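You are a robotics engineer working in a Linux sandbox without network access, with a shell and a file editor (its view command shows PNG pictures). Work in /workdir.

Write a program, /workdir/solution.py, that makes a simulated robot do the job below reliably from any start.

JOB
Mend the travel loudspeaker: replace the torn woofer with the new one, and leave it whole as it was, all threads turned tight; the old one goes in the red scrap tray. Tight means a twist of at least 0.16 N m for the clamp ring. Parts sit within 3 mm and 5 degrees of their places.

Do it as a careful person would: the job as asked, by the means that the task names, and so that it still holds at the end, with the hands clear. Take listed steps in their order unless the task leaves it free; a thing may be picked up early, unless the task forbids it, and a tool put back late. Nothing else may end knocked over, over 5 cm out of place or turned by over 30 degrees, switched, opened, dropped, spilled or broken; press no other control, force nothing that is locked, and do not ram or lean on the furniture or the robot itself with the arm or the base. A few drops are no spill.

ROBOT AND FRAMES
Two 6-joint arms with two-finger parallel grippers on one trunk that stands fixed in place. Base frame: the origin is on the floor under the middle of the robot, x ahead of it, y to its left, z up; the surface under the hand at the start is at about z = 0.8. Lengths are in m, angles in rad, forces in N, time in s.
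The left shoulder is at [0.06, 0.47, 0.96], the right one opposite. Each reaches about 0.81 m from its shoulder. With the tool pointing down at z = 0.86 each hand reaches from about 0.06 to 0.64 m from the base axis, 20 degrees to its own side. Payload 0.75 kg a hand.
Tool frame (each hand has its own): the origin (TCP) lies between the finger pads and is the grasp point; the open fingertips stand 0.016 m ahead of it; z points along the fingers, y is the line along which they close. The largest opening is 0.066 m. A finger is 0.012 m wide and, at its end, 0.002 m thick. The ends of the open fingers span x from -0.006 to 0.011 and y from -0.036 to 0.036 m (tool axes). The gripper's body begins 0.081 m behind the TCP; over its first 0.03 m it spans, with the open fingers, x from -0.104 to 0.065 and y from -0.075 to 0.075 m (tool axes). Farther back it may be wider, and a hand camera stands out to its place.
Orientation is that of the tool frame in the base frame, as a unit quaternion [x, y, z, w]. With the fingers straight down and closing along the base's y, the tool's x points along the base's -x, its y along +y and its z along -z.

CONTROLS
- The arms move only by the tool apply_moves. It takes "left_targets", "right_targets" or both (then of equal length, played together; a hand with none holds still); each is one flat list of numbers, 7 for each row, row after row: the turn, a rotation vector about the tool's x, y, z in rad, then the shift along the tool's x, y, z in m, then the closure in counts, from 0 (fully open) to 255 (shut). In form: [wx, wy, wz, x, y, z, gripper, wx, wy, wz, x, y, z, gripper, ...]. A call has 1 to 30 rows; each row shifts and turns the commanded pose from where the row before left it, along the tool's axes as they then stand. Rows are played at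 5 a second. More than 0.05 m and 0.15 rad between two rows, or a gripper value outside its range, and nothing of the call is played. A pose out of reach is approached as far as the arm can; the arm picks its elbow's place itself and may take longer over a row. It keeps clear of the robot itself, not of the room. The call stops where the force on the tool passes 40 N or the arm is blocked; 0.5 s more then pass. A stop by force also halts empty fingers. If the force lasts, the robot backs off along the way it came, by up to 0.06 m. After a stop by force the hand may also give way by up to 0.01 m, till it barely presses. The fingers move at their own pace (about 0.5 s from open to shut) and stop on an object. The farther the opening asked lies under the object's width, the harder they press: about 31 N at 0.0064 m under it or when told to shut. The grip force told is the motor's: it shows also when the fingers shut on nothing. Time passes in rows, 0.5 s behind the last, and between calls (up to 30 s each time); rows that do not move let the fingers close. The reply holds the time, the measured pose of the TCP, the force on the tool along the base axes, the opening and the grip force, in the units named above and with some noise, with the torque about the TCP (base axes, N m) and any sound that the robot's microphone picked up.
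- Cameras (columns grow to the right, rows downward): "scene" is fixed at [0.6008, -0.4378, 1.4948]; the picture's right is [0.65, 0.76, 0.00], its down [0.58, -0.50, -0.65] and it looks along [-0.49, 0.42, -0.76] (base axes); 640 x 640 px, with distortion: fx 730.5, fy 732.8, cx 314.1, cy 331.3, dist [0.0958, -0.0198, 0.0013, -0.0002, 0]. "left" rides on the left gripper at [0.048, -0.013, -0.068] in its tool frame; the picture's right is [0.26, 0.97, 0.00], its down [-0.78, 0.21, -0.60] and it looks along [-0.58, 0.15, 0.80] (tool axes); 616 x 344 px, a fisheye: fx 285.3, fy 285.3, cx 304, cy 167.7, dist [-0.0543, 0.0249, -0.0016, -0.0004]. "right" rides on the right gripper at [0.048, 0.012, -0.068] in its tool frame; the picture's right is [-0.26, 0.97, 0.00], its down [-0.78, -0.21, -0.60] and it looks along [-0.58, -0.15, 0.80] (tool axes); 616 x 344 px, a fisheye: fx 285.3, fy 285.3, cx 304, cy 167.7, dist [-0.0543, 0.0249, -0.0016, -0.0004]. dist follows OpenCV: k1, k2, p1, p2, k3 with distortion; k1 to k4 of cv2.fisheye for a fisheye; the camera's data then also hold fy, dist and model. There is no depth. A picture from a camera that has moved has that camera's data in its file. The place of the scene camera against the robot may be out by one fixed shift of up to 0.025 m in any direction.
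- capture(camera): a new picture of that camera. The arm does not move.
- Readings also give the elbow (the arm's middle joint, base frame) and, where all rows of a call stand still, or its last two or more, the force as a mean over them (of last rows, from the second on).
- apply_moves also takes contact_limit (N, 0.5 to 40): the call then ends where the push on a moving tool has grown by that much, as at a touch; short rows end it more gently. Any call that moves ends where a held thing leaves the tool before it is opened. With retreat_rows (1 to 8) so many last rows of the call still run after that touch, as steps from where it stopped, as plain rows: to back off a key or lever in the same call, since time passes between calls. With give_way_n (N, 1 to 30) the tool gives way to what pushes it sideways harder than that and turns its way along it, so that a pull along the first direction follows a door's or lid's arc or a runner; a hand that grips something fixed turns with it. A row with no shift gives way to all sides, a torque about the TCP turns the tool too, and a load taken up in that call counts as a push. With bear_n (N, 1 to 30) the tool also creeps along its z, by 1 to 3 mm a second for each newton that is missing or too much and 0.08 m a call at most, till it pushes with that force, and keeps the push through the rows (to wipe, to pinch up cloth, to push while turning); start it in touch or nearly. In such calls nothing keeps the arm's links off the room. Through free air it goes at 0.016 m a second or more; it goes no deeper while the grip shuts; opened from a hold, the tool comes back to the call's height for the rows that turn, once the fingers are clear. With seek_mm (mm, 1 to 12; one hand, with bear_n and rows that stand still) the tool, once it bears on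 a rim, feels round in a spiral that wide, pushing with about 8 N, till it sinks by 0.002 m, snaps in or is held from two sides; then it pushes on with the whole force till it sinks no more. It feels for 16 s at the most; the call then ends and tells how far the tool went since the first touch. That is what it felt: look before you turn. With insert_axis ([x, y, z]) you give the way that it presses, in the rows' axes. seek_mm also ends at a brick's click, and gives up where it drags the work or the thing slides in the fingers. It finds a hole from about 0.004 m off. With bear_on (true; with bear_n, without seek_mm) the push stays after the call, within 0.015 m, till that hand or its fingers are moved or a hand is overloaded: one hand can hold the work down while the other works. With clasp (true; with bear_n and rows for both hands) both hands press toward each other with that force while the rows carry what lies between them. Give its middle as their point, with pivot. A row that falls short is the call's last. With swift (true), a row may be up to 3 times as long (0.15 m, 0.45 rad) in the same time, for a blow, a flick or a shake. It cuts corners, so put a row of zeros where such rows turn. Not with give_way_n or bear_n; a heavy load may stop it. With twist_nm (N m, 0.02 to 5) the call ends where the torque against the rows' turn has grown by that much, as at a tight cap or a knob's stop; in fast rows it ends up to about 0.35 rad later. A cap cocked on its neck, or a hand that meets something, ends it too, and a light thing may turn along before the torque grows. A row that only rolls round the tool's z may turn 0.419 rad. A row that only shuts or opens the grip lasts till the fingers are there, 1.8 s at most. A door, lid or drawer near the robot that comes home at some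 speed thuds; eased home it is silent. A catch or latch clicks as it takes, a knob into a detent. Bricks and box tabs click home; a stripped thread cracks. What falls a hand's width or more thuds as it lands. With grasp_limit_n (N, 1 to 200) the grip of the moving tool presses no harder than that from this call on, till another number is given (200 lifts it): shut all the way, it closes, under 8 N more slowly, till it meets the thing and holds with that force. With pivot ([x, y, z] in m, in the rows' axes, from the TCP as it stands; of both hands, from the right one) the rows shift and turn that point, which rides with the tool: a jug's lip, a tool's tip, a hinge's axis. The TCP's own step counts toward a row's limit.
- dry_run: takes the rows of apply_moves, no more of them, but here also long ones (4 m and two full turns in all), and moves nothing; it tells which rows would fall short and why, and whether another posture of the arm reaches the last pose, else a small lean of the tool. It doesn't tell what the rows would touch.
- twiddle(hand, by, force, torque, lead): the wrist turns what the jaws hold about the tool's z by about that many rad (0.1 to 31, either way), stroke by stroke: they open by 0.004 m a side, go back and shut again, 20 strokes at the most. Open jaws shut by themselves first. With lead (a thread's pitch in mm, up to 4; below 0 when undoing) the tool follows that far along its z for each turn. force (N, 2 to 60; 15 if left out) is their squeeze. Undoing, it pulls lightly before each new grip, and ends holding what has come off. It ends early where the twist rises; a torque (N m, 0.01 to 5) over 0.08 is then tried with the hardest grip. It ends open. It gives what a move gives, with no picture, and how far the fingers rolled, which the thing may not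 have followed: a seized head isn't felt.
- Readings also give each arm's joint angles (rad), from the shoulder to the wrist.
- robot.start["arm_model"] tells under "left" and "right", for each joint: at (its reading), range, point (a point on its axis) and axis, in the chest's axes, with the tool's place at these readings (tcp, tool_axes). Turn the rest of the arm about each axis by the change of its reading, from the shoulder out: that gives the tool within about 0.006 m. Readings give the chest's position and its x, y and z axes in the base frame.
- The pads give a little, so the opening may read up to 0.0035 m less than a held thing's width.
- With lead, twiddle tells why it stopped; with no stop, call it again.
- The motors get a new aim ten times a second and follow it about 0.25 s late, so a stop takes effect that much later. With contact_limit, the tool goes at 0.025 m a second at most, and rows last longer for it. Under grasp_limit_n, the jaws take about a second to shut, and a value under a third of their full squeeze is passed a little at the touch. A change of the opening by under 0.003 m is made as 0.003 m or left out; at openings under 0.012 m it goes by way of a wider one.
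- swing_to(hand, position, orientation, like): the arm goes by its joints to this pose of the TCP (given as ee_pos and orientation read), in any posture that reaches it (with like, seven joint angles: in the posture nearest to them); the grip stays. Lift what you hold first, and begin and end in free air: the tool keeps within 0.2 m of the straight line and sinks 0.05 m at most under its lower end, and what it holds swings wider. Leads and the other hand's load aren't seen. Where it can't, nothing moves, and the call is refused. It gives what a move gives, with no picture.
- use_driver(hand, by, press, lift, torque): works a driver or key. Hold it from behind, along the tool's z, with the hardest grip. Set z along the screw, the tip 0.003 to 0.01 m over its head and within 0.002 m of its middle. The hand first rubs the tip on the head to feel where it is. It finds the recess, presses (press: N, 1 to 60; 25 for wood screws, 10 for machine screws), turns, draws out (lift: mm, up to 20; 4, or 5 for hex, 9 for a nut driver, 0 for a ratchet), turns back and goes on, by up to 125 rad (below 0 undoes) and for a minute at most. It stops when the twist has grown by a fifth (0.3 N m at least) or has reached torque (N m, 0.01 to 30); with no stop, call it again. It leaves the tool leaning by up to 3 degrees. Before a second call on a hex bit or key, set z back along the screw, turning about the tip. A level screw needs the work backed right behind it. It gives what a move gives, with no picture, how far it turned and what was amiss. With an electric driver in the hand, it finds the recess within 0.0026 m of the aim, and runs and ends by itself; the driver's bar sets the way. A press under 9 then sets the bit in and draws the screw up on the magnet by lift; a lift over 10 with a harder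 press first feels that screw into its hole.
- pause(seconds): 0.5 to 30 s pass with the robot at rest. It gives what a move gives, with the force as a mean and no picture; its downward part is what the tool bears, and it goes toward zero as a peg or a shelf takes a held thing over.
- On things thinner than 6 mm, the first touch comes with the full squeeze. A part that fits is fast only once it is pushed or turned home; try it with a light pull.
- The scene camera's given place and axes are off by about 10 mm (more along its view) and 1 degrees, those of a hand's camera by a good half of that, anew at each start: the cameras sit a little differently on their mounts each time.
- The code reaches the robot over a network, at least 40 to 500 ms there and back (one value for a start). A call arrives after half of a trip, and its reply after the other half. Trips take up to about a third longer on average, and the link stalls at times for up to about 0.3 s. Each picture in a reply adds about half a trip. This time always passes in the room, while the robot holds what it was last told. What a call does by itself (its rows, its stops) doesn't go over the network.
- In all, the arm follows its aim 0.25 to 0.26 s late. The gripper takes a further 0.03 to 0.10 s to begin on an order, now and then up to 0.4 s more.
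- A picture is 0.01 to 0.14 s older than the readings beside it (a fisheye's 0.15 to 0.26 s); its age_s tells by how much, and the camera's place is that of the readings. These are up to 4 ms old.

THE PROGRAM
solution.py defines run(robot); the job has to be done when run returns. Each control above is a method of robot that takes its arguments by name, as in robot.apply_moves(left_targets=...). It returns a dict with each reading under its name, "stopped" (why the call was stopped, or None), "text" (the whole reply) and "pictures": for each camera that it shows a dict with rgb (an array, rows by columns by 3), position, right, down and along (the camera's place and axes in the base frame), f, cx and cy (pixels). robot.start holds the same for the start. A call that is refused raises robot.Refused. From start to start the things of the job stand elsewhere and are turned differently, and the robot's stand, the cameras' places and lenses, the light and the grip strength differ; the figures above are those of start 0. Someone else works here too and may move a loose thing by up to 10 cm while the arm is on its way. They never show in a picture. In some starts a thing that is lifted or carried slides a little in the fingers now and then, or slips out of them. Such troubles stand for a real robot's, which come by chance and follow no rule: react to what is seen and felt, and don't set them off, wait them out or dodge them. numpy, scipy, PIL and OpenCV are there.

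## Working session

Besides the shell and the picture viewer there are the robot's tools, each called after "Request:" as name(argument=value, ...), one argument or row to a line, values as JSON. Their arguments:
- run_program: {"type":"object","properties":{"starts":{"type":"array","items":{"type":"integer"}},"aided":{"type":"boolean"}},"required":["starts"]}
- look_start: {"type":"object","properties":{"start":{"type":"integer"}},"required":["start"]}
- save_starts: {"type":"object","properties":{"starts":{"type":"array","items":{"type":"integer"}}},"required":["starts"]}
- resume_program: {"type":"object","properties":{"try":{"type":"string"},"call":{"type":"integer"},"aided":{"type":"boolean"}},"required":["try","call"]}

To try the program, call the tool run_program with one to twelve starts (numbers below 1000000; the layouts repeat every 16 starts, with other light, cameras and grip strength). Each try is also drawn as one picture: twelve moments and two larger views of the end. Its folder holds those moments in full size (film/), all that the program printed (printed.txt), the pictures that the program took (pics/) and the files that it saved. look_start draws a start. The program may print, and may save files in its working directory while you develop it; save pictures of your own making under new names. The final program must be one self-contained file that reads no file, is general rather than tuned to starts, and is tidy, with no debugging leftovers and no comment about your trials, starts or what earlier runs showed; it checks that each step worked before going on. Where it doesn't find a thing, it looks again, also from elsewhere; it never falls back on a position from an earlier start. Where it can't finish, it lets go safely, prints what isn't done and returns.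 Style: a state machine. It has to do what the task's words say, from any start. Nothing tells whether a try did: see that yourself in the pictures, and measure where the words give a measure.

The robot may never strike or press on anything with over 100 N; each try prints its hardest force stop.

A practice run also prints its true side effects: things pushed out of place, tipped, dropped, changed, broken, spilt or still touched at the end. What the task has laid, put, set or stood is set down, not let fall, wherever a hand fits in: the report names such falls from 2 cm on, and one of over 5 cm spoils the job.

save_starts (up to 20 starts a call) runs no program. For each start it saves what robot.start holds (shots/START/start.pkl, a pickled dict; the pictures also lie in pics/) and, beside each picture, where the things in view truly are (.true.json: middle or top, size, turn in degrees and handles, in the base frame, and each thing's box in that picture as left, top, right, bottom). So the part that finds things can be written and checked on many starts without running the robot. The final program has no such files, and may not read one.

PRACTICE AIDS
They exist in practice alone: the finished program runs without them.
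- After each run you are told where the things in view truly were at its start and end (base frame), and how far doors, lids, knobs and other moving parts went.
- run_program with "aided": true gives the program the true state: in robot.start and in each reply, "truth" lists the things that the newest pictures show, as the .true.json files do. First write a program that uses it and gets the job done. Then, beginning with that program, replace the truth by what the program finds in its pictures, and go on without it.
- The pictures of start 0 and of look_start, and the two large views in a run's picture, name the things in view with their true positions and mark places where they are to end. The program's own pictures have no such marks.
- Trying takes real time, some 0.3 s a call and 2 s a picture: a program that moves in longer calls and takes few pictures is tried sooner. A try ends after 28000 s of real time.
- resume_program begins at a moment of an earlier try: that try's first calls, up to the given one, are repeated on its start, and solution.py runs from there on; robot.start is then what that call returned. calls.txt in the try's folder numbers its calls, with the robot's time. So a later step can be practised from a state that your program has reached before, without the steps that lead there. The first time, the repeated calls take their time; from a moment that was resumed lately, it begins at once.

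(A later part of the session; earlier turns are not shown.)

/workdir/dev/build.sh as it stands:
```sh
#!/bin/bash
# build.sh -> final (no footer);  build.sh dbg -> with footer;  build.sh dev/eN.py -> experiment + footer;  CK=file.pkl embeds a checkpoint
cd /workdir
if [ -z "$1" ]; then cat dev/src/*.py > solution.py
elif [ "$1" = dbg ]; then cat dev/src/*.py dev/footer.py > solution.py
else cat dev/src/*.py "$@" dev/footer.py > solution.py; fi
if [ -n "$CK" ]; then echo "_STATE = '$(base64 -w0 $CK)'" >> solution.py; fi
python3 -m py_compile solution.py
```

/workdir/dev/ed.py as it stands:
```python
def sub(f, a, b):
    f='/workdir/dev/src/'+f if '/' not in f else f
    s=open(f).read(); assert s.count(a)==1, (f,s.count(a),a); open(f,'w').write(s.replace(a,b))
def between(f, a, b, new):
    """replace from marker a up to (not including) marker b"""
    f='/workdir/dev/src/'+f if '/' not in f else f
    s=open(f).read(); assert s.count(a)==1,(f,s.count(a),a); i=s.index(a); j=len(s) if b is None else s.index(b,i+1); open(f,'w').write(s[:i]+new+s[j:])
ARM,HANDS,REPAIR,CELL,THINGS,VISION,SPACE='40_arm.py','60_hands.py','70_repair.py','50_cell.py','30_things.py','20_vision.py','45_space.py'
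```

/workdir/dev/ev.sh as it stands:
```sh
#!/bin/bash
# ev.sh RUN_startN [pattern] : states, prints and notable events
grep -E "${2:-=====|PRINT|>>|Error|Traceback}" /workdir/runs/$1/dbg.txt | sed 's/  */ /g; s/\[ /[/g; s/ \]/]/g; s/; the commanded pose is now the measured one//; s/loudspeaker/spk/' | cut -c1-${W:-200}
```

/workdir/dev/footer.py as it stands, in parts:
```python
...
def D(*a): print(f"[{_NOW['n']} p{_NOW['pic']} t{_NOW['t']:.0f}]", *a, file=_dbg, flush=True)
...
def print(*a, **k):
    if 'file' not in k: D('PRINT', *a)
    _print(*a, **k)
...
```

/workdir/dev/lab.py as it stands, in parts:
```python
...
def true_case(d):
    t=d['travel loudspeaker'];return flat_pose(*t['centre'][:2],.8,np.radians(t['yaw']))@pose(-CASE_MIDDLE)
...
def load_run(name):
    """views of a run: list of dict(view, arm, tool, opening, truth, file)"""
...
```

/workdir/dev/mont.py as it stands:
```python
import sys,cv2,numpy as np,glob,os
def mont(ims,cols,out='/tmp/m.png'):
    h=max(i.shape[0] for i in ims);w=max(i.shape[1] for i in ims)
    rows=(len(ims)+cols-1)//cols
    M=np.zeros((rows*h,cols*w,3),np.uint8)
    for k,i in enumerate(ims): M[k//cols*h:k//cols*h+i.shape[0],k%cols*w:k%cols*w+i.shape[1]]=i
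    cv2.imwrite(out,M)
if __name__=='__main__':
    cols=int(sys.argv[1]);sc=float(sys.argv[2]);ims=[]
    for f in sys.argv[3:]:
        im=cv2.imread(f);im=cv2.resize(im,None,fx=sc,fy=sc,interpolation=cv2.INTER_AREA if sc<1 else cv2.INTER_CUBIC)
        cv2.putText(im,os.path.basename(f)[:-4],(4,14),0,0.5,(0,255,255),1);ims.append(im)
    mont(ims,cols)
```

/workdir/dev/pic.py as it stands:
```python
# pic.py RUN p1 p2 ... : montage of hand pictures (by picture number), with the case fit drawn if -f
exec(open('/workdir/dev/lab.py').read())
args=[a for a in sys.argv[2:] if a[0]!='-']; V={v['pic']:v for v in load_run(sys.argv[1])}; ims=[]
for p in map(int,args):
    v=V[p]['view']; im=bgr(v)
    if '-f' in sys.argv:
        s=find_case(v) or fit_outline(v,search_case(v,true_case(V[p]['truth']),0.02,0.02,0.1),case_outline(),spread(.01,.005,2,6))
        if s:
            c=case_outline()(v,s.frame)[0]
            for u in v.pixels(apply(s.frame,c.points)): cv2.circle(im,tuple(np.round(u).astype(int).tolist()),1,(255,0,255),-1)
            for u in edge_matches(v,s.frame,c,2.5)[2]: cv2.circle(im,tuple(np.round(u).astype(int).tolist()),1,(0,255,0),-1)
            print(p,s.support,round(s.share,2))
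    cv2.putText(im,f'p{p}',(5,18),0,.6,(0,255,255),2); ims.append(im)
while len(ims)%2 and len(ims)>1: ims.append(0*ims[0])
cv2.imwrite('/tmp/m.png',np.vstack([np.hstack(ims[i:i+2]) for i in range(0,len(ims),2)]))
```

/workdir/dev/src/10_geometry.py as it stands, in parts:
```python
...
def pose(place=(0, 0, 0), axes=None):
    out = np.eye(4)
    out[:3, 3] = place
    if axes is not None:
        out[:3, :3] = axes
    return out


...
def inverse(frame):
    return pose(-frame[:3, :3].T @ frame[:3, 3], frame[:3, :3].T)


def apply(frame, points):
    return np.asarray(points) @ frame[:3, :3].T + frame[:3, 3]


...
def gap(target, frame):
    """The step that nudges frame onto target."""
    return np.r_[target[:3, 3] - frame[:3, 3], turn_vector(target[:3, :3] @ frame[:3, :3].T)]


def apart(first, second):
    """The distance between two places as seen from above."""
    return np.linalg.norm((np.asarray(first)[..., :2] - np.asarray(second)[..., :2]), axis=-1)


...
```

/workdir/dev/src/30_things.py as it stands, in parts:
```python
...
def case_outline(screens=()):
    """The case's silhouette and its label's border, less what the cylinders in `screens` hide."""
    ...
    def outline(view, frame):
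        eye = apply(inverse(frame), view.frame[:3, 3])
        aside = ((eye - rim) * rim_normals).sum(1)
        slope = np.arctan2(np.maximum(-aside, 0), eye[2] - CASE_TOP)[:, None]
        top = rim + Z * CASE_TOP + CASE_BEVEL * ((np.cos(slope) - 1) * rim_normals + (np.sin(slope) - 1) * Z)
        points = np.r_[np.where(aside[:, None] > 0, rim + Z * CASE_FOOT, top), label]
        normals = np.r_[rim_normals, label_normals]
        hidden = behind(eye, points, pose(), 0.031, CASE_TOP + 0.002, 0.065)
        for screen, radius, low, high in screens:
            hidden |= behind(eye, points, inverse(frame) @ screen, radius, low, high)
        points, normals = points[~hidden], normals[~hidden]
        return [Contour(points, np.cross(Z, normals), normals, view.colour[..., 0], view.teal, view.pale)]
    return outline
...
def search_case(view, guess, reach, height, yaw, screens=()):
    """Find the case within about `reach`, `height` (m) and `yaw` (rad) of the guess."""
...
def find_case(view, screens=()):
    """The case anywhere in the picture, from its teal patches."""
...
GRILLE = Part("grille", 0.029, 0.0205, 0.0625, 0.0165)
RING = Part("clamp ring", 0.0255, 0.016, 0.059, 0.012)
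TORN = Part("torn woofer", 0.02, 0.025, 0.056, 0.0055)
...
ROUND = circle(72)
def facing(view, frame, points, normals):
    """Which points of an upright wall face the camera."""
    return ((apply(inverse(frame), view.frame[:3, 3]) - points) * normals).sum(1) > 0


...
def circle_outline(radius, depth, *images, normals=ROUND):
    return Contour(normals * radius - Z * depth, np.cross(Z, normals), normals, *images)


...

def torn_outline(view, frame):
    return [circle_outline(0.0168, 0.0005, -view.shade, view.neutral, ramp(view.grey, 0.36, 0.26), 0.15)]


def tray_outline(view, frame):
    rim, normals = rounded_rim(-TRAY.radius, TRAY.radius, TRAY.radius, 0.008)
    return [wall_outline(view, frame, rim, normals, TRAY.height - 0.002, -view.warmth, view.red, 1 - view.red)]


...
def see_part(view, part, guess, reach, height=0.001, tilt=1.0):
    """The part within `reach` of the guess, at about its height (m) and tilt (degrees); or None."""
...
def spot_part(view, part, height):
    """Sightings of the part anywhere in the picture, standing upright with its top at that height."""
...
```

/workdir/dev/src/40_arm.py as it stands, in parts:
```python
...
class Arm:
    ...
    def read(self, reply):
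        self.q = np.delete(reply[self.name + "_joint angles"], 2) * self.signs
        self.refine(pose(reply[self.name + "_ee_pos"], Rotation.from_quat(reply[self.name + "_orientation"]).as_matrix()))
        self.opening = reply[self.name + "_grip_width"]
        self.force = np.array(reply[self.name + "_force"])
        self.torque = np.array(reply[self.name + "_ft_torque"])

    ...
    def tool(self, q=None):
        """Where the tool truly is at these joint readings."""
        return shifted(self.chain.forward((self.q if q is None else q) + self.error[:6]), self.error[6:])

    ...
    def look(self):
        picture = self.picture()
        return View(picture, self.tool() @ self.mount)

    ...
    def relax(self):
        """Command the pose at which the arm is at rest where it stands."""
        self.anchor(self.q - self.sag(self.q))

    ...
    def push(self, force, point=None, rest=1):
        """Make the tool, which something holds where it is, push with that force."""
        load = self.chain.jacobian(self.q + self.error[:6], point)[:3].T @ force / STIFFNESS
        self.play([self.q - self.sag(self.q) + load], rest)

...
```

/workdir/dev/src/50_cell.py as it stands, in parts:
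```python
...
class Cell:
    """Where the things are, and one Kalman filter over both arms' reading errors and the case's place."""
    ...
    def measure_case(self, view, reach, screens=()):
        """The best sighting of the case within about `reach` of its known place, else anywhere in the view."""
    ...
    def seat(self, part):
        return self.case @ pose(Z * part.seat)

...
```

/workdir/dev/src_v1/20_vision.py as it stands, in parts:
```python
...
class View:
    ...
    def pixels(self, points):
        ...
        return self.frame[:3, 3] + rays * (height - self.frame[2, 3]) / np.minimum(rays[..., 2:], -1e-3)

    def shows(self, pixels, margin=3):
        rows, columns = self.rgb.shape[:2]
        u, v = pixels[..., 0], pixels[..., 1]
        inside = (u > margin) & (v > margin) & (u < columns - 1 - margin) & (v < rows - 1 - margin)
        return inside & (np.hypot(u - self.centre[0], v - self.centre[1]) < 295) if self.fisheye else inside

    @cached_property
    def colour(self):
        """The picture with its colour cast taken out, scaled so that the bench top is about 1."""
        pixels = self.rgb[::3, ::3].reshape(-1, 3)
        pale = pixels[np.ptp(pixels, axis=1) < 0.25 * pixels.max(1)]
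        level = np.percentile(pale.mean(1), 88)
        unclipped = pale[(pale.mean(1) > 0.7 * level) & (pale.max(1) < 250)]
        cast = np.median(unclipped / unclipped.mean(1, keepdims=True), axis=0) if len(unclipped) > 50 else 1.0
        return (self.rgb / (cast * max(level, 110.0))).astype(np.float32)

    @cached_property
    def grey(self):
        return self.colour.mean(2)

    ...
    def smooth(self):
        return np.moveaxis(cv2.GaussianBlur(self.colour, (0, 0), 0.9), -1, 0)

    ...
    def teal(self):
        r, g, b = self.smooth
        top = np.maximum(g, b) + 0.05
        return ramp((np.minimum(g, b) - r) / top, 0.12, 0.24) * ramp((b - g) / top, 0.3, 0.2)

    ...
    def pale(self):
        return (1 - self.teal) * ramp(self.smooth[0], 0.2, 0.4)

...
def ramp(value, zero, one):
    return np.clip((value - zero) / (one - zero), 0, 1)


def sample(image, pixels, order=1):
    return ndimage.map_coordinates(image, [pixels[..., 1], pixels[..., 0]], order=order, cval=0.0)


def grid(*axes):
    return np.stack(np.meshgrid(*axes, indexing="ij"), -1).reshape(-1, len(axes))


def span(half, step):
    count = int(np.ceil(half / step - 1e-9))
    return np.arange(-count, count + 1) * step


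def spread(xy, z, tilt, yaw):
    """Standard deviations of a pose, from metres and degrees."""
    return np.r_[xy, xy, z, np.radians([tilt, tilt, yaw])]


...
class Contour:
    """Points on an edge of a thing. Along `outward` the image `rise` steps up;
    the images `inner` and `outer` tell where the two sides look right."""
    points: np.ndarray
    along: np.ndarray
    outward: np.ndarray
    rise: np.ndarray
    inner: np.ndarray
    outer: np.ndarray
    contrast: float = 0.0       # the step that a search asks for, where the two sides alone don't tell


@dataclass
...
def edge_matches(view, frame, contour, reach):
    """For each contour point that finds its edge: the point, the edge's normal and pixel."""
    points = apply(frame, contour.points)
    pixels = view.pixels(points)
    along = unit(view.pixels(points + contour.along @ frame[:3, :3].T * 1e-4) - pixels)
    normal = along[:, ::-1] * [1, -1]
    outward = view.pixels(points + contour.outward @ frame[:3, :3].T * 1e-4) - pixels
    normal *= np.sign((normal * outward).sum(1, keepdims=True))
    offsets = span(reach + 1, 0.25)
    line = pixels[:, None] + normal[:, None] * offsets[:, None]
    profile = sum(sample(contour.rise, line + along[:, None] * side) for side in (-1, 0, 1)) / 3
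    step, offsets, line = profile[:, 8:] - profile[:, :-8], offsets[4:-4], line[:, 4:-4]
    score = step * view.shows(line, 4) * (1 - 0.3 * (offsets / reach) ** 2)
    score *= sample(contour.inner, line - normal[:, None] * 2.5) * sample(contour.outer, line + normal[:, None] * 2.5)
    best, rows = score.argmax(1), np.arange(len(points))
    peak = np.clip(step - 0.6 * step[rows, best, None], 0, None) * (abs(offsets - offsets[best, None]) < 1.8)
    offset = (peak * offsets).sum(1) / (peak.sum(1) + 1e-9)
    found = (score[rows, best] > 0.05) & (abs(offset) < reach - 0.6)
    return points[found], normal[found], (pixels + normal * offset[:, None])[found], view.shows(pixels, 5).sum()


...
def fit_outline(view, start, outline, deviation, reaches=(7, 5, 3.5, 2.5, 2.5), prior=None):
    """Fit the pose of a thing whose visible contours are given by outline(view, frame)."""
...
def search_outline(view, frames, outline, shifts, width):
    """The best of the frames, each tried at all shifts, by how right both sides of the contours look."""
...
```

```bash
cd /workdir; for s in 1 2 3 5; do echo == $s; grep -E "push|pop" runs/043_start$s/dbg.txt | head -12 | cut -c1-120 | sed 's/  */ /g'; done; python3 dev/calls.py 043_start3 38 62 | cut -c1-170; ls dev/e*.py | tr '\n' ' '
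```

```text
== 1
[26 p9 t49] push right -22.0 F [ 0. -0.7 32.1] z 854.8
[39 p11 t77] push left 8.0 F [ 0.9 -2.7 -8.4] z 861.8
[40 p11 t78] push left 12.0 F [ 0.7 -0.8 -16.9] z 861.8
[41 p11 t79] push left 16.0 F [ 0.1 0.1 -20. ] z 861.9
[42 p11 t80] push left 20.0 F [ -2.5 -0.2 -20.7] z 862.1
[43 p11 t81] push left 24.0 F [ -1.6 3.6 -21.8] z 863.1
[44 p11 t82] >> apply_moves ['heard: pop']
[44 p11 t82] push left 28.0 F [ -5.3 5.3 -15.2] z 870.1
== 2
[25 p8 t56] push right -22.0 F [-3. -1.5 29.6] z 857.0
[38 p10 t81] >> apply_moves ['heard: pop']
[38 p10 t81] push left 8.0 F [-4.7 6.2 -5.5] z 864.0
== 3
[26 p8 t62] push right -22.0 F [-1. 1.6 27.5] z 855.3
[36 p10 t76] push left 8.0 F [ -0.1 -1.7 -12.8] z 862.2
[37 p10 t77] push left 12.0 F [ 0.1 0.7 -18.5] z 862.3
[38 p10 t78] push left 16.0 F [ -1.9 0.9 -17.9] z 862.5
[39 p10 t79] push left 20.0 F [ -1.7 2.8 -19.5] z 862.8
[40 p10 t80] push left 24.0 F [ -3.7 3.3 -20.1] z 863.7
[41 p10 t81] push left 28.0 F [ -2.8 0.8 -19.2] z 864.2
[42 p10 t82] push left 32.0 F [ -3.9 1.4 -19. ] z 865.0
== 5
[26 p9 t63] push right -22.0 F [-1.4 2.2 28.9] z 854.5
[38 p11 t92] push left 8.0 F [ 0.9 -2. -10. ] z 862.8
[39 p11 t93] >> apply_moves ['heard: pop']
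[39 p11 t93] push left 12.0 F [-4.1 3.9 -6. ] z 870.8
38 apply l n2 t78 p[361.9 105.9 863.8] q5 -2.30 F[ -2 1 -18] Tz0.07 w56.4
39 apply l n2 t79 p[362.1 105.9 864.1] q5 -2.30 F[ -2 3 -20] Tz0.06 w56.4
40 apply l n2 t80 p[362.3 105.8 864.9] q5 -2.29 F[ -4 3 -20] Tz0.07 w56.4
41 apply l n2 t81 p[362.6 105.7 865.4] q5 -2.29 F[ -3 1 -19] Tz0.11 w56.4
42 apply l n2 t82 p[363.1 105.5 866.2] q5 -2.28 F[ -4 1 -19] Tz0.11 w56.4
43 swing l n0 t83 p[362.2 106. 864.7] q5 -2.29 F[ 1 0 -9] Tz0.01 w56.4
44 apply l n1 t84 p[362.6 105.9 864.9] q5 -2.29 F[ 1 0 -1] Tz0.03 w66.0 {'grasp_limit_n': 200}
45 apply l n9 t87 p[361.3 107.5 892.7] q5 -2.31 F[ 0 0 -2] Tz-0.01 w66.0
46 apply l n1 t88 p[361.4 107.3 893.2] q5 -2.31 F[ 1 0 -3] Tz-0.01 w66.0 {'grasp_limit_n': 200}
47 swing r n0 t88 p[401.1 77.4 852. ] q5 1.79 F[-2 -1 4] Tz0.01 w0.0
48 apply r n9 t91 p[402. 76.9 879.8] q5 1.85 F[ 0 0 -3] Tz-0.01 w0.0
49 apply r n1 t92 p[403.6 76.1 880.6] q5 1.85 F[ 2 0 -3] Tz-0.02 w65.6 {'grasp_limit_n': 200}
50 swing l n0 t93 p[360.4 105.4 895.7] q5 -2.32 F[-1 1 0] Tz-0.01 w66.0
51 apply l n1 t94 p[360.5 105.3 895.9] q5 -2.32 F[-2 2 0] Tz-0.04 w66.0 {'grasp_limit_n': 200}
52 apply l n1 t95 p[360.5 105.5 895.9] q5 -2.32 F[-1 2 1] Tz-0.06 w66.0 {'grasp_limit_n': 200}
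53 swing r n0 t96 p[403.9 76.2 881.8] q5 1.85 F[-2 -2 -1] Tz-0.06 w65.6
54 apply r n1 t97 p[404. 76.1 882. ] q5 1.85 F[-1 -1 0] Tz-0.03 w65.6 {'grasp_limit_n': 200}
55 apply r n1 t97 p[404.1 76.1 882.1] q5 1.85 F[ 0 -2 -1] Tz-0.07 w65.6 {'grasp_limit_n': 200}
56 swing l n0 t99 p[360.6 105.3 896.6] q5 -2.32 F[-1 0 -1] Tz-0.03 w66.0
57 apply l n1 t100 p[360.6 105.3 896.7] q5 -2.32 F[ 0 0 -1] Tz-0.02 w66.0 {'grasp_limit_n': 200}
58 apply l n1 t100 p[360.7 105.3 896.8] q5 -2.32 F[-1 0 0] Tz0.02 w66.0 {'grasp_limit_n': 200}
59 swing r n0 t101 p[404.2 75.9 882.9] q5 1.85 F[-2 -2 -1] Tz-0.03 w65.6
60 apply r n1 t102 p[404.3 75.8 883.1] q5 1.85 F[-1 -2 0] Tz-0.02 w65.6 {'grasp_limit_n': 200}
61 apply r n1 t103 p[404.4 75.8 883.2] q5 1.85 F[-1 -2 0] Tz0.00 w65.6 {'grasp_limit_n': 200}
62 swing l n0 t104 p[360.8 105. 897.1] q5 -2.32 F[-1 1 1] Tz-0.02 w66.0
dev/e1.py dev/e10.py dev/e11.py dev/e12.py dev/e13.py dev/e14.py dev/e15.py dev/e16.py dev/e17.py dev/e18.py dev/e19.py dev/e2.py dev/e20.py dev/e21.py dev/e22.py dev/e23.py dev/e24.py dev/e25.py dev/e26.py dev/e3.py dev/e30.py dev/e31.py dev/e32.py dev/e33.py dev/e34.py dev/e35.py dev/e36.py dev/e37.py dev/e38.py dev/e4.py dev/e5.py dev/e6.py dev/e7.py dev/e8.py dev/e9.py dev/ed.py dev/exp_common.py 
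```

```bash
cd /workdir; python3 dev/calls.py 043_start3 24 43 right | cut -c1-120 | grep -v look; python3 dev/calls.py 043_start1 36 45 right | cut -c1-120| grep -v look
```

```text
24 apply r n2 t59 p[399.5 75. 859.8] q5 1.81 F[-5 -5 1] Tz-0.05 w0.0
25 apply r n6 t61 p[400.7 77.2 852.1] q5 1.78 F[ 1 -1 4] Tz0.05 w0.0
26 apply r n3 t62 p[400.5 77.4 852.3] q5 1.79 F[-1 2 28] Tz-0.06 w0.0
27 apply r n0 t66 p[400.6 77.4 852.2] q5 1.78 F[-1 0 29] Tz-0.07 w0.0
29 apply r n0 t68 p[400.6 77.4 852.2] q5 1.78 F[-2 0 28] Tz-0.07 w0.0
31 swing r n0 t70 p[400.6 77.4 852.2] q5 1.78 F[-1 0 28] Tz-0.04 w0.0
32 apply r n0 t72 p[400.6 77.4 852.2] q5 1.78 F[-1 0 28] Tz-0.04 w0.0
33 apply r n0 t73 p[400.6 77.4 852.2] q5 1.78 F[-1 0 29] Tz-0.03 w0.0
34 apply r n0 t74 p[400.6 77.4 852.2] q5 1.78 F[-1 0 28] Tz0.00 w0.0 {'grasp_limit_n': 4}
35 apply r n0 t75 p[400.6 77.4 852.2] q5 1.78 F[-1 0 28] Tz-0.03 w0.0 {'grasp_limit_n': 200}
36 apply r n0 t76 p[400.5 77.4 852.3] q5 1.78 F[-2 -2 30] Tz-0.07 w0.0
37 apply r n0 t77 p[400.5 77.4 852.3] q5 1.78 F[-2 -1 31] Tz-0.07 w0.0
38 apply r n0 t78 p[400.5 77.4 852.3] q5 1.78 F[-1 -1 29] Tz-0.08 w0.0
39 apply r n0 t79 p[400.6 77.3 852.4] q5 1.78 F[-2 -3 31] Tz-0.06 w0.0
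40 apply r n0 t80 p[400.9 77.2 852.5] q5 1.78 F[-2 -2 32] Tz-0.08 w0.0
41 apply r n0 t81 p[400.9 77.2 852.5] q5 1.78 F[-1 -3 31] Tz-0.09 w0.0
42 apply r n0 t82 p[401.2 77.1 852.6] q5 1.78 F[-2 -3 32] Tz-0.10 w0.0
43 swing r n0 t83 p[400.5 77.5 852.2] q5 1.78 F[ 0 4 26] Tz0.00 w0.0
36 apply r n0 t73 p[341.6 -55.2 864.4] q5 1.16 F[-1 -1 30] Tz0.00 w0.0
37 apply r n0 t75 p[341.5 -55.2 864.4] q5 1.16 F[-1 -1 29] Tz-0.03 w0.0 {'grasp_limit_n': 4}
38 apply r n0 t76 p[341.6 -55.2 864.4] q5 1.16 F[-1 -1 30] Tz-0.01 w0.0 {'grasp_limit_n': 200}
39 apply r n0 t77 p[341.5 -55.2 864.4] q5 1.16 F[-1 -2 31] Tz-0.01 w0.0
40 apply r n0 t78 p[341.5 -55.2 864.4] q5 1.16 F[-2 -1 31] Tz-0.01 w0.0
41 apply r n0 t79 p[341.5 -55.2 864.4] q5 1.16 F[-2 -1 31] Tz-0.04 w0.0
42 apply r n0 t80 p[341.5 -55.2 864.5] q5 1.16 F[-1 -2 31] Tz-0.04 w0.0
43 apply r n0 t81 p[341.6 -55.2 864.5] q5 1.16 F[-1 -3 33] Tz-0.05 w0.0
44 apply r n0 t82 p[341.9 -55.6 864.5] q5 1.16 F[-1 -3 31] Tz-0.01 w0.0 pop
45 apply r n0 t85 p[341.8 -55.5 864.4] q5 1.16 F[-1 -1 30] Tz0.04 w0.0
```

```bash
cd /workdir; cat > dev/e39.py <<'E'
def experiment(r):
    c = r.cell; P = c.left; H = c.right; P.read(r.robot.start); H.read(r.robot.start); P.closure = 255.0; H.closure = 255.0
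    P.relax(); H.relax(); H.push(-Z * 22); t0 = P.tool()
    def rep(tag):
        P.look(); T = _NOW['truth']; s = T['travel loudspeaker']; g = T['round grille']
        D('RES', tag, 'P', P.force, gap(P.tool(), t0)[2] * 1e3 // .1 / 10, 'H', H.force[2], 'case', s['centre'], s['tilt'], 'grille', g['centre'], g['tilt'], P.heard)
    rep('start'); top = c.seat(GRILLE)[:3, 3]; P.heard = ''
    try:
        for f in (12, 20, 28, 32):
            P.push(Z * f, top); rep(f)
            if 'pop' in P.heard: return
        P.relax(); H.push(-Z * 29); rep('harder')
        for f in (12, 20, 24, 28, 32, 32, 32):
            P.push(Z * f, top); rep(f)
            if 'pop' in P.heard: return
    except Trouble as t: rep(t)
E
CK=runs/043_start3/$(ls runs/043_start3 | grep PULL | head -1) dev/build.sh dev/e39.py; ls runs/043_start3 | grep PULL | head -2
```

```text
ck_0018_PULL_GRILLE.pkl
ck_0049_PULL_GRILLE.pkl
```

Request:
resume_program(
  try="043_start3",
  call=35,
  aided=true,
)

```text
start 3: the program ran to its end; ended at 86 s after 17 calls; force stops 0; side effects: ts case is still touched; ts grille is still touched; picture: runs/048_start3/film.png
truly, at the start (base frame, m): travel loudspeaker middle [0.392, 0.09, 0.824], turned -43.0 degrees; new woofer middle [0.422, -0.028, 0.812], turned -83.0 degrees; clamp ring middle [0.369, 0.111, 0.851], turned -43.0 degrees; round grille middle [0.369, 0.111, 0.852], turned -43.0 degrees; torn woofer middle [0.369, 0.111, 0.843], turned -43.0 degrees; red scrap tray top [0.34, 0.24, 0.804], turned -87.0 degrees; scrap tray middle [0.34, 0.24, 0.812], turned -87.0 degrees; index card middle [0.59, 0.265, 0.801], turned 0.0 degrees; bottom cover middle [0.651, 0.0, 0.802], turned -88.0 degrees; rubber stamp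 middle [0.695, 0.235, 0.833], turned -90.0 degrees; fault note middle [0.66, 0.12, 0.802], turned -82.0 degrees; ink pad middle [0.75, 0.295, 0.805], turned -90.0 degrees; screw tray middle [0.6, -0.305, 0.804], turned -90.0 degrees
truly, at the end (base frame, m): travel loudspeaker middle [0.392, 0.09, 0.824], turned -44.0 degrees; new woofer middle [0.422, -0.028, 0.812], turned -83.0 degrees; clamp ring middle [0.37, 0.112, 0.851], turned -44.0 degrees; round grille middle [0.371, 0.11, 0.86], turned -46.0 degrees; torn woofer middle [0.37, 0.112, 0.843], turned -44.0 degrees; red scrap tray top [0.34, 0.24, 0.804], turned -87.0 degrees; scrap tray middle [0.34, 0.24, 0.812], turned -87.0 degrees; bottom cover middle [0.651, 0.0, 0.802], turned -88.0 degrees; index card middle [0.59, 0.265, 0.801], turned 0.0 degrees
truly, parts that move: laptop lid turns from 0 (shut) to 125 (open) degrees: -0 at the start, -0 to -0 on the way, -0 at the end
```

```bash
cd /workdir; grep -E "RES|Err|>>" runs/048_start3/dbg.txt | cut -c1-220 | sed 's/  */ /g'
```

```text
[22 p1 t78] RES start P [ 1.3 -2.4 -6.6] 0.2 H 26.4 case [0.392, 0.09, 0.824] 0 grille [0.369, 0.111, 0.852] 0 
[24 p2 t79] RES 12 P [-1.4 -0.3 -9.6] 0.4 H 28.2 case [0.392, 0.09, 0.824] 0 grille [0.369, 0.111, 0.852] 0 
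[26 p3 t81] RES 20 P [ -3.4 2.3 -17.7] 0.8 H 30.4 case [0.392, 0.09, 0.824] 0 grille [0.369, 0.111, 0.853] 0 
[28 p4 t82] RES 28 P [ -3.9 3.9 -19.2] 2.2 H 31.7 case [0.392, 0.09, 0.825] 1 grille [0.37, 0.111, 0.853] 1 
[30 p5 t83] RES 32 P [ -4.1 2.2 -18.9] 3.0 H 31.4 case [0.392, 0.09, 0.825] 1 grille [0.37, 0.111, 0.854] 1 
[31 p5 t84] >> swing_to ['heard: pop']
[33 p6 t85] RES harder P [-1.3 0.6 0. ] 7.2 H 33.6 case [0.392, 0.09, 0.824] 0 grille [0.371, 0.11, 0.859] 0 pop
[35 p7 t86] RES 12 P [-3.3 2.3 -6.3] 9.2 H 36.3 case [0.392, 0.09, 0.824] 0 grille [0.371, 0.11, 0.86] 1 pop
```

```bash
cd /workdir; W=150 dev/ev.sh 043_start2 "=====|PRINT" | cut -c1-110 | head -40
```

```text
[2 p0 t2] ===== SEARCH spk [403 -90 824] y-89 t0 | grille [403 -59 852] y-89 t0 | ring [403 -59 851] y-89 t0 |
[3 p1 t2] ===== CALIBRATE spk [403 -90 824] y-89 t0 | grille [403 -59 852] y-89 t0 | ring [403 -59 851] y-89 t
[18 p7 t43] ===== PULL_GRILLE spk [403 -90 824] y-89 t0 | grille [403 -59 852] y-89 t0 | ring [403 -59 851] y-
[52 p12 t108] ===== UNSCREW spk [403 -90 824] y-89 t0 | grille [284 21 810] y0 t0 | ring [403 -59 851] y-89 t0
[133 p25 t258] ===== SCRAP spk [402 -89 824] y-88 t0 | grille [284 21 810] y0 t0 | ring [311 -111 808] y44 t0 
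[160 p30 t306] PRINT put the torn woofer in the scrap tray: the torn woofer is not where it was
[166 p30 t312] ===== SEARCH spk [402 -89 824] y-88 t0 | grille [284 21 810] y0 t0 | ring [311 -111 808] y44 t0
[189 p40 t367] ===== INSERT spk [402 -89 824] y-88 t0 | grille [284 21 810] y0 t0 | ring [311 -111 808] y44 t0
[218 p46 t409] ===== SEAT_RING spk [402 -89 824] y-88 t0 | grille [284 21 810] y0 t0 | ring [311 -111 808] y44
[243 p52 t440] ===== TIGHTEN spk [402 -89 824] y-88 t0 | grille [284 21 810] y0 t0 | ring [401 -58 856] y45 t0
[257 p54 t462] PRINT turn the clamp ring tight: the spk is not where it was
[264 p54 t471] ===== SEARCH spk [402 -88 824] y-88 t0 | grille [284 21 810] y0 t0 | ring [401 -57 856] y46 t0 
[266 p55 t473] ===== TIGHTEN spk [402 -88 824] y-88 t0 | grille [284 21 810] y0 t0 | ring [401 -57 856] y46 t0
[283 p57 t494] PRINT turn the clamp ring tight: the spk is not where it was
[290 p57 t503] ===== SEARCH spk [402 -88 824] y-88 t0 | grille [284 21 810] y0 t0 | ring [401 -57 856] y46 t0 
[292 p58 t505] ===== TIGHTEN spk [402 -88 824] y-88 t0 | grille [284 21 810] y0 t0 | ring [401 -57 856] y46 t0
[306 p60 t523] PRINT turn the clamp ring tight: the spk is not where it was
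[313 p60 t531] ===== SEARCH spk [391 -90 824] y-88 t0 | grille [284 21 810] y0 t0 | ring [285 -55 808] y116 t1
[315 p61 t533] ===== TIGHTEN spk [391 -90 824] y-88 t0 | grille [284 21 810] y0 t0 | ring [285 -55 808] y116 t
[328 p62 t551] PRINT turn the clamp ring tight: the fingers have not closed on the clamp ring
[335 p62 t558] ===== TIGHTEN spk [391 -90 824] y-88 t0 | grille [284 21 810] y0 t0 | ring [285 -55 808] y116 t
[348 p63 t575] PRINT turn the clamp ring tight: the fingers have not closed on the clamp ring
[355 p63 t583] ===== TIGHTEN spk [391 -90 824] y-88 t0 | grille [284 21 810] y0 t0 | ring [285 -55 808] y116 t
[368 p64 t600] PRINT turn the clamp ring tight: the fingers have not closed on the clamp ring
[375 p64 t608] ===== TIGHTEN spk [391 -89 824] y-87 t0 | grille [284 21 810] y0 t0 | ring [285 -55 808] y116 t
[387 p65 t623] PRINT turn the clamp ring tight: the fingers have not closed on the clamp ring
[394 p65 t631] ===== TIGHTEN spk [390 -88 824] y-87 t0 | grille [284 21 810] y0 t0 | ring [285 -55 808] y116 t
[407 p66 t648] PRINT turn the clamp ring tight: the fingers have not closed on the clamp ring
[414 p66 t656] ===== TIGHTEN spk [391 -88 824] y-87 t0 | grille [284 21 810] y0 t0 | ring [285 -55 808] y116 t
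[429 p67 t675] PRINT turn the clamp ring tight: the fingers have not closed on the clamp ring
[436 p67 t682] ===== TIGHTEN spk [390 -88 824] y-86 t0 | grille [284 21 810] y0 t0 | ring [285 -55 808] y116 t
[453 p68 t704] PRINT turn the clamp ring tight: the fingers have not closed on the clamp ring
[460 p68 t712] PRINT Not finished: could not turn the clamp ring tight.
[460 p68 t712] ===== END spk [390 -88 824] y-86 t0 | grille [284 21 810] y0 t0 | ring [285 -55 808] y116 t180 
```

```bash
cd /workdir; python3 dev/pic.py 043_start2 29 30 54 60 -f
```

```text
29 28 0.4
54 64 0.33
60 65 0.34
```

View /tmp/m.png

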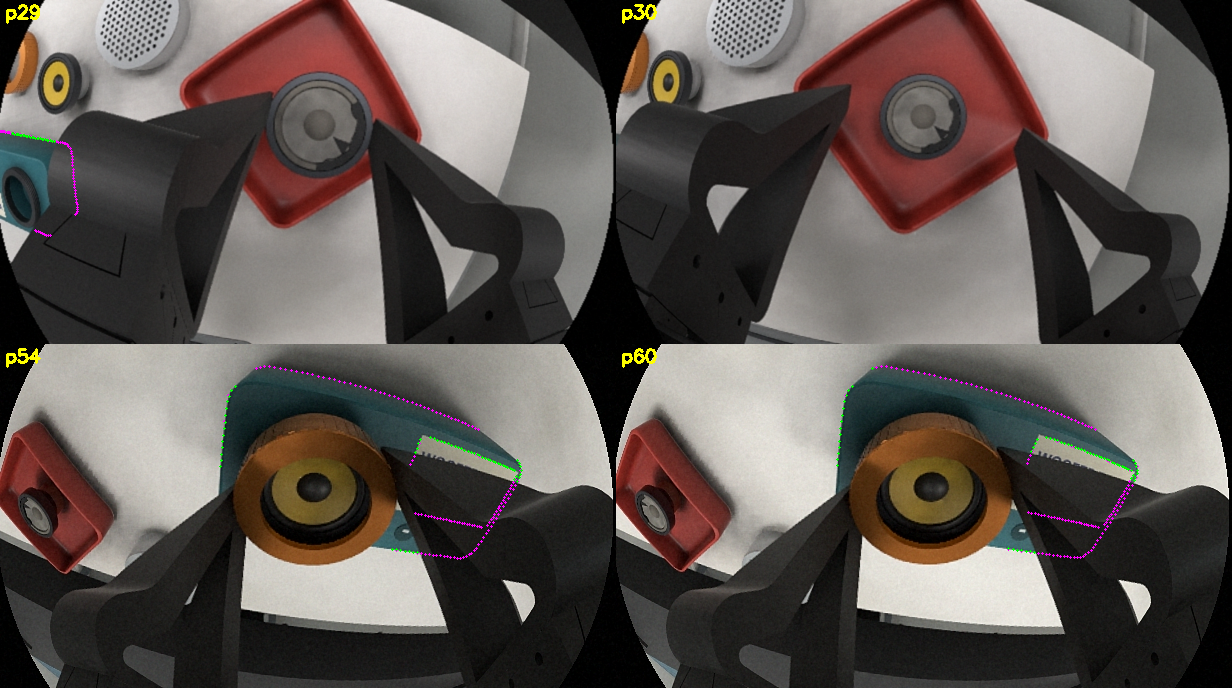

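```bash
cd /workdir; cat > /tmp/t1.py <<'E'
exec(open('/workdir/dev/lab.py').read())
V={v['pic']:v for v in load_run('043_start2')}
for p in (26,27,28,29,30,31):
    if p not in V: continue
    v=V[p]['view']; t=V[p]['truth']['torn woofer']; g=pose(np.array(t['centre'])+Z*.0125)
    st=search_outline(v,[g],torn_outline,grid(span(.015,.0012),span(.015,.0012),[0.]),.0015)
    s=fit_outline(v,st,torn_outline,spread(.01,.002,2,10))
    print(p,(st[:3,3]-g[:3,3])*1e3,s and (s.support,s.share,(s.frame[:3,3]-g[:3,3])*1e3), bool(see_part(v,TORN,g,.015,.002,2)))
    if p==30:
        for r in (0.004,.008,.012,.014,.015,.016,.017,.018,.019,.020,.021,.023):
            px=v.pixels(apply(s.frame,ROUND*r)); print(r,np.percentile(sample(v.grey,px),[10,50,90]),np.median(sample(v.neutral,px)))
E
python3 /tmp/t1.py
```

```text
26 [ 9.6 -3.6  0. ] (36, np.float64(0.5), array([ 9.75, -4.32,  0.24])) True
27 [ 8.4 -3.6  0. ] (40, np.float64(0.5555555555555556), array([ 9.39, -3.95, -0.69])) True
28 [ 8.4 -4.8  0. ] (26, np.float64(0.3611111111111111), array([ 9.69, -4.67,  0.23])) True
29 [ 2.4 -6.   0. ] (21, np.float64(0.2916666666666667), array([ 3.53, -6.34, -0.65])) True
30 [ 3.6 -6.   0. ] (12, np.float64(0.16666666666666666), array([ 5.27, -4.56, -0.38])) False
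0.004 [0.46 0.52 0.61] 1.0
0.008 [0.54 0.62 0.67] 1.0
0.012 [0.45 0.59 0.67] 1.0
0.014 [0.35 0.53 0.63] 1.0
0.015 [0.22 0.43 0.6 ] 1.0
0.016 [0.22 0.36 0.52] 1.0
0.017 [0.22 0.3  0.53] 1.0
0.018 [0.23 0.28 0.49] 1.0
0.019 [0.24 0.31 0.47] 0.9616232
0.02 [0.3  0.36 0.48] 0.0
0.021 [0.32 0.41 0.45] 0.0
0.023 [0.4  0.45 0.48] 0.0
31 [ 4.8 -4.8  0. ] (32, np.float64(0.4444444444444444), array([ 5.1 , -5.28, -0.62])) False
```

```bash
cd /workdir; python3 - <<'E'
exec(open('dev/ed.py').read())
between(THINGS,'def torn_outline','def tray_outline','''def torn_outline(view, frame):
    far = ROUND[~facing(view, frame, ROUND * TORN.radius, ROUND)]
    cone = circle_outline(0.0165, 0.0005, -view.shade, view.neutral, ramp(view.grey, 0.46, 0.34), 0.15)
    return [cone, circle_outline(TORN.radius, 0.0005, -0.3 * view.dark, view.dark, 1 - view.dark, normals=far)][:1 + bool(len(far))]


''')
sub(VISION,'''    @cached_property
    def warmth(self):''','''    @cached_property
    def dark(self):
        return self.neutral * ramp(self.smooth.mean(0), 0.55, 0.35)

    @cached_property
    def warmth(self):''')
E
cat > /tmp/t2.py <<'E'
exec(open('/workdir/dev/lab.py').read())
for run in ('031_start12','043_start1','043_start2','043_start5'):
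  out=[]
  for w in load_run(run):
    v=w['view']; T=w['truth']
    if 'torn woofer' not in T: continue
    t=T['torn woofer']; c=np.array(t['centre'])
    if 'clamp ring' in T and apart(T['clamp ring']['centre'],c)<.02 and c[2]>.83: continue
    g=pose(c+Z*.0125); d=np.linalg.norm(g[:3,3]-v.frame[:3,3])
    if d>.33 or not v.shows(v.pixels(g[:3,3]),30): continue
    s=see_part(v,TORN,g,.02,.002,2)
    sp=spot_part(v,TORN,g[2,3])
    out.append(f"p{w['pic']} z{c[2]*1e3:.0f} d{d*1e3:.0f} "+(f"{s.support}/{s.share:.2f}" if s else 'NONE')+' sp'+str([int(apart(x.frame[:3,3],c)*1e3) for x in sp]))
  print(run,' | '.join(out[:22]))
E
python3 /tmp/t2.py
```

```text
031_start12 p28 z843 d130 100/0.86 sp[4] | p29 z843 d114 97/0.84 sp[4] | p30 z870 d100 93/0.80 sp[] | p31 z851 d99 90/0.78 sp[] | p32 z816 d126 83/0.73 sp[] | p33 z816 d222 91/0.83 sp[153, 3] | p34 z816 d212 97/0.88 sp[3, 153] | p35 z816 d216 NONE sp[] | p36 z816 d202 NONE sp[] | p37 z816 d196 NONE sp[] | p38 z816 d190 NONE sp[] | p39 z816 d142 85/0.96 sp[4] | p40 z816 d133 66/0.94 sp[4] | p41 z816 d136 86/0.95 sp[4] | p42 z816 d197 68/0.61 sp[3] | p43 z816 d188 75/0.67 sp[3] | p44 z816 d188 73/0.65 sp[3] | p45 z816 d230 77/0.69 sp[] | p46 z816 d223 75/0.68 sp[] | p47 z816 d224 72/0.65 sp[2] | p48 z816 d213 83/0.75 sp[] | p49 z816 d219 83/0.75 sp[1]
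043_start1 
043_start2 p25 z843 d126 110/0.98 sp[7] | p26 z843 d136 90/0.70 sp[] | p27 z843 d121 97/0.76 sp[] | p28 z868 d106 106/0.74 sp[] | p29 z851 d104 96/0.69 sp[] | p30 z816 d129 103/0.75 sp[5] | p31 z816 d238 83/0.70 sp[5] | p35 z816 d247 NONE sp[] | p39 z816 d325 NONE sp[] | p41 z816 d223 NONE sp[162] | p47 z816 d290 NONE sp[] | p48 z816 d283 NONE sp[] | p49 z816 d284 NONE sp[] | p50 z816 d257 61/0.55 sp[] | p51 z816 d252 NONE sp[] | p52 z816 d249 NONE sp[] | p53 z816 d256 74/0.67 sp[5] | p54 z816 d239 87/0.79 sp[6] | p55 z816 d307 71/0.64 sp[7] | p56 z816 d253 80/0.73 sp[8] | p57 z816 d239 83/0.75 sp[7] | p58 z816 d305 74/0.67 sp[8]
043_start5 p31 z843 d117 80/0.65 sp[2] | p32 z843 d101 80/0.67 sp[2] | p33 z868 d88 95/0.77 sp[] | p34 z851 d88 87/0.71 sp[] | p35 z816 d115 85/0.73 sp[3] | p39 z816 d230 NONE sp[] | p46 z816 d262 NONE sp[] | p47 z816 d288 67/0.60 sp[6] | p50 z816 d311 65/0.59 sp[] | p56 z816 d263 NONE sp[] | p57 z816 d289 69/0.62 sp[5] | p60 z816 d311 64/0.58 sp[7] | p66 z816 d261 NONE sp[] | p67 z816 d288 71/0.63 sp[6] | p70 z816 d310 66/0.59 sp[7] | p76 z816 d261 NONE sp[] | p77 z816 d289 70/0.63 sp[6] | p80 z816 d310 62/0.56 sp[7] | p86 z816 d264 NONE sp[] | p87 z816 d290 67/0.60 sp[5] | p90 z816 d310 71/0.65 sp[] | p96 z816 d262 NONE sp[]
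```

```bash
cd /workdir; cat > /tmp/t3.py <<'E'
exec(open('/workdir/dev/lab.py').read())
V={v['pic']:v for v in load_run('043_start2')}
w=V[54]; v=w['view']
s=find_case(v) or fit_outline(v,search_case(v,true_case(w['truth']),0.02,0.02,0.1),case_outline(),spread(.01,.005,2,6))
for u0 in (300,380,440):
    print(u0); 
    col=v.smooth[:,:,u0]; y=int(np.argmax(v.teal[:,u0]>.5))
    for yy in range(y-9,y+6,2): print('  ',yy,col[:,yy],round(float(v.teal[yy,u0]),2),round(float(v.pale[yy,u0]),2))
E
python3 /tmp/t3.py
```

```text
300
   23 [0.26 0.26 0.26] 0.0 0.3
   25 [0.23 0.24 0.23] 0.0 0.15
   27 [0.23 0.25 0.25] 0.0 0.13
   29 [0.28 0.33 0.33] 0.15 0.34
   31 [0.27 0.34 0.35] 0.46 0.19
   33 [0.27 0.34 0.35] 0.6 0.13
   35 [0.27 0.36 0.37] 0.89 0.04
   37 [0.25 0.36 0.37] 1.0 0.0
380
   45 [0.22 0.22 0.21] 0.0 0.1
   47 [0.23 0.25 0.25] 0.0 0.14
   49 [0.27 0.32 0.32] 0.14 0.29
   51 [0.27 0.32 0.33] 0.2 0.27
   53 [0.26 0.33 0.34] 0.45 0.16
   55 [0.24 0.33 0.34] 0.82 0.04
   57 [0.22 0.32 0.34] 1.0 0.0
   59 [0.21 0.33 0.34] 1.0 0.0
440
   66 [0.25 0.25 0.25] 0.0 0.24
   68 [0.24 0.26 0.26] 0.0 0.22
   70 [0.27 0.32 0.32] 0.0 0.37
   72 [0.28 0.34 0.35] 0.31 0.26
   74 [0.27 0.34 0.35] 0.49 0.17
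   76 [0.25 0.34 0.34] 0.76 0.07
   78 [0.23 0.33 0.34] 1.0 0.0
   80 [0.2  0.31 0.33] 1.0 0.0
```

```bash
cd /workdir; python3 - <<'E'
exec(open('dev/ed.py').read())
sub(VISION,'''    contrast: float = 0.0       # the step that a search asks for, where the two sides alone don't tell
''','''    contrast: float = 0.0       # the step that a search asks for, where the two sides alone don't tell
    blind: np.ndarray = None    # where a finger or a deep shadow beside the edge excuses its absence
''')
sub(VISION,'''    return points[found], normal[found], (pixels + normal * offset[:, None])[found], view.shows(pixels, 5).sum()''',
'''    expected = view.shows(pixels, 5)
    if contour.blind is not None:
        expected &= found | (sample(contour.blind, pixels + normal * 3) < 0.7)
    return points[found], normal[found], (pixels + normal * offset[:, None])[found], expected.sum()''')
sub(VISION,'''    """For each contour point that finds its edge: the point, the edge's normal and pixel."""''','''    """The contour points that find their edge, with the edge's normals and pixels; and how many should have."""''')
sub(THINGS,"view.colour[..., 0], view.teal, view.pale)]","view.colour[..., 0], view.teal, view.pale, blind=view.dark)]")
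E
cat > /tmp/t4.py <<'E'
exec(open('/workdir/dev/lab.py').read())
class C: 
    def grille_seated(s): return False
for run in ('031_start12','043_start1','043_start2','043_start5'):
  out=[];ro=[]
  for w in load_run(run)[8:62]:
    v=w['view']; T=w['truth']; c=C(); c.case=true_case(T)
    if apart(w['tool'][:3,3],c.case[:3,3])>.02: continue
    s=Cell.measure_case(c,v,.012)
    o=f"p{w['pic']}{'g' if w['opening']<.06 else ''} "+(f"{s.support}/{s.share:.2f}" if s else 'NONE')
    t=T['clamp ring']; g=pose(np.array(t['centre'])+Z*.008)
    if s and apart(g[:3,3],c.case[:3,3])<.01 and apart(T['round grille']['centre'],c.case[:3,3])>.02:
        g=s.frame@inverse(c.case)@g; r=see_part(v,RING,g,.008,.003,3); o+=' R'+(f"{r.share:.2f}" if r else 'NONE')
    out.append(o)
  print(run,' | '.join(out[:30]))
E
python3 /tmp/t4.py
```

```text
031_start12 p16g 117/1.02 R0.99 | p17g 145/0.98 R0.99 | p18 116/1.01 R0.98 | p19g 120/1.03 R1.00 | p20 116/1.01 R1.00 | p21g 116/1.02 R1.00 | p22 117/1.01 R1.00 | p23g 117/1.00 R0.99 | p24g 97/0.68 R0.92 | p25g 103/0.70 R0.96 | p26g 136/0.86 R0.97 | p28 162/0.91 | p29 148/0.89 | p30g 125/0.98 | p36g 165/1.01 | p37g 164/1.01 | p38 154/1.01 | p42g 119/0.88 R0.93 | p43g 110/0.88 R0.94 | p44 101/0.94 R0.95 | p45 74/1.03 R0.96 | p46 70/1.00 R0.99 | p47 70/1.01 R0.98 | p48g 70/1.03 R0.96 | p51 90/1.02 R0.98 | p52 102/1.03 R0.99 | p53 100/1.01 R0.98 | p54g 100/1.02 R0.96 | p55 81/1.03 R0.99 | p56g 80/1.00 R0.91
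043_start1 p17 101/0.96 R0.82 | p18g 50/0.88 R0.87 | p20 93/0.95 R0.86 | p21g 52/0.91 R0.85 | p23 93/0.96 R0.84 | p24g 53/0.91 R0.89 | p26 92/0.98 R0.82 | p27g 52/0.91 R0.89 | p29 108/0.97 R0.83 | p30g 53/0.93 R0.81 | p32 103/0.97 R0.87 | p33g 51/0.89 R0.94 | p35 90/0.94 R0.83 | p36g 53/0.90 R0.88 | p38 92/0.96 R0.87 | p39g 54/0.90 R0.89
043_start2 p16 165/0.97 R0.81 | p17g 80/0.78 R0.77 | p18 168/0.99 R0.83 | p19g 83/0.80 R0.79 | p20 151/1.01 R0.83 | p21g 77/0.75 R0.79 | p22g 60/1.00 R0.98 | p23g 60/1.00 R0.98 | p24g 55/1.00 R0.99 | p26 112/1.02 | p27 98/1.03 | p28g 85/1.05 | p44g 60/1.00 | p45g 57/1.04 | p46 57/1.02 | p50g 169/1.01 R0.95 | p51g 169/1.01 R0.98 | p52 169/1.01 R0.94 | p53 113/0.97 R0.87 | p54g 64/0.89 R0.76 | p56 108/0.96 R0.87 | p57g 66/0.93 R0.77 | p59 106/0.95 R0.95 | p60g 65/0.90 R0.76 | p62 109/0.95 | p63 110/0.95 | p64 107/0.93 | p65 108/0.95 | p66 110/0.96 | p67 108/0.95
043_start5 p17 74/1.01 R0.94 | p18g 68/1.03 R0.98 | p19 75/1.03 R0.94 | p20g 70/1.01 R0.94 | p21 75/1.04 R0.95 | p22g 70/1.03 R0.95 | p23g NONE | p24 184/0.99 R1.00 | p25 77/1.03 R0.95 | p26g 69/1.01 R0.97 | p27g 70/0.61 R0.85 | p28g 70/0.60 R0.92 | p29g 70/0.51 R0.92 | p31 192/0.98 | p32 175/0.94 | p33g 135/0.87 | p39g 171/0.96
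```

```bash
cd /workdir; for s in 043_start1 043_start2 043_start5; do echo $s; grep screw runs/$s/dbg.txt | grep -v ==== | grep -v PRINT| cut -c1-80 | head -8; done; python3 dev/calls.py 043_start5 105 130 | cut -c1-150
```

```text
043_start1
043_start2
[65 p14 t135] screw -0.45 Tz -0.06 F 13.6 z 862.4 w 0.0491
[68 p15 t144] screw -5.15 Tz -0.06 F 13.9 z 863.0 w 0.0491
[86 p17 t178] screw -5.6 Tz -0.05 F 12.6 z 864.1 w 0.0495
[102 p19 t209] screw -5.6 Tz -0.02 F 17.5 z 867.3 w 0.0495
[119 p21 t239] screw -3.94 Tz -0.07 F 8.9 z 865.1 w 0.0491
043_start5
[67 p15 t145] screw -0.45 Tz -0.13 F 15.6 z 863.9 w 0.0493
[70 p16 t155] screw -5.15 Tz -0.05 F 12.4 z 864.8 w 0.0493
[86 p18 t188] screw -5.6 Tz -0.05 F 13.0 z 865.9 w 0.05
[102 p20 t222] screw -5.6 Tz -0.04 F 10.6 z 865.9 w 0.049
[119 p22 t254] screw -3.93 Tz -0.1 F 12.2 z 865.7 w 0.0498
[141 p26 t294] screw -2.2 Tz -0.07 F 14.7 z 866.7 w 0.049
105 apply l n1 t225 p[316.9 21.1 866.1] q5 2.80 F[-1 4 1] Tz0.02 w65.9 {'grasp_limit_n': 200}
106 apply l n7 t228 p[316. 21.9 885.6] q5 2.80 F[ 1 1 -2] Tz-0.01 w65.9
107 apply l n20 t232 p[316.9 21.5 891.3] q5 -2.79 F[ 0 0 -1] Tz0.04 w65.9Traceback (most recent call last):
  File "/workdir/dev/calls.py", line 12, in <module>
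    for n in T: last[n]=(T[n]['centre'],T[n]['yaw'])
                                        ~~~~^^^^^^^
KeyError: 'yaw'
```

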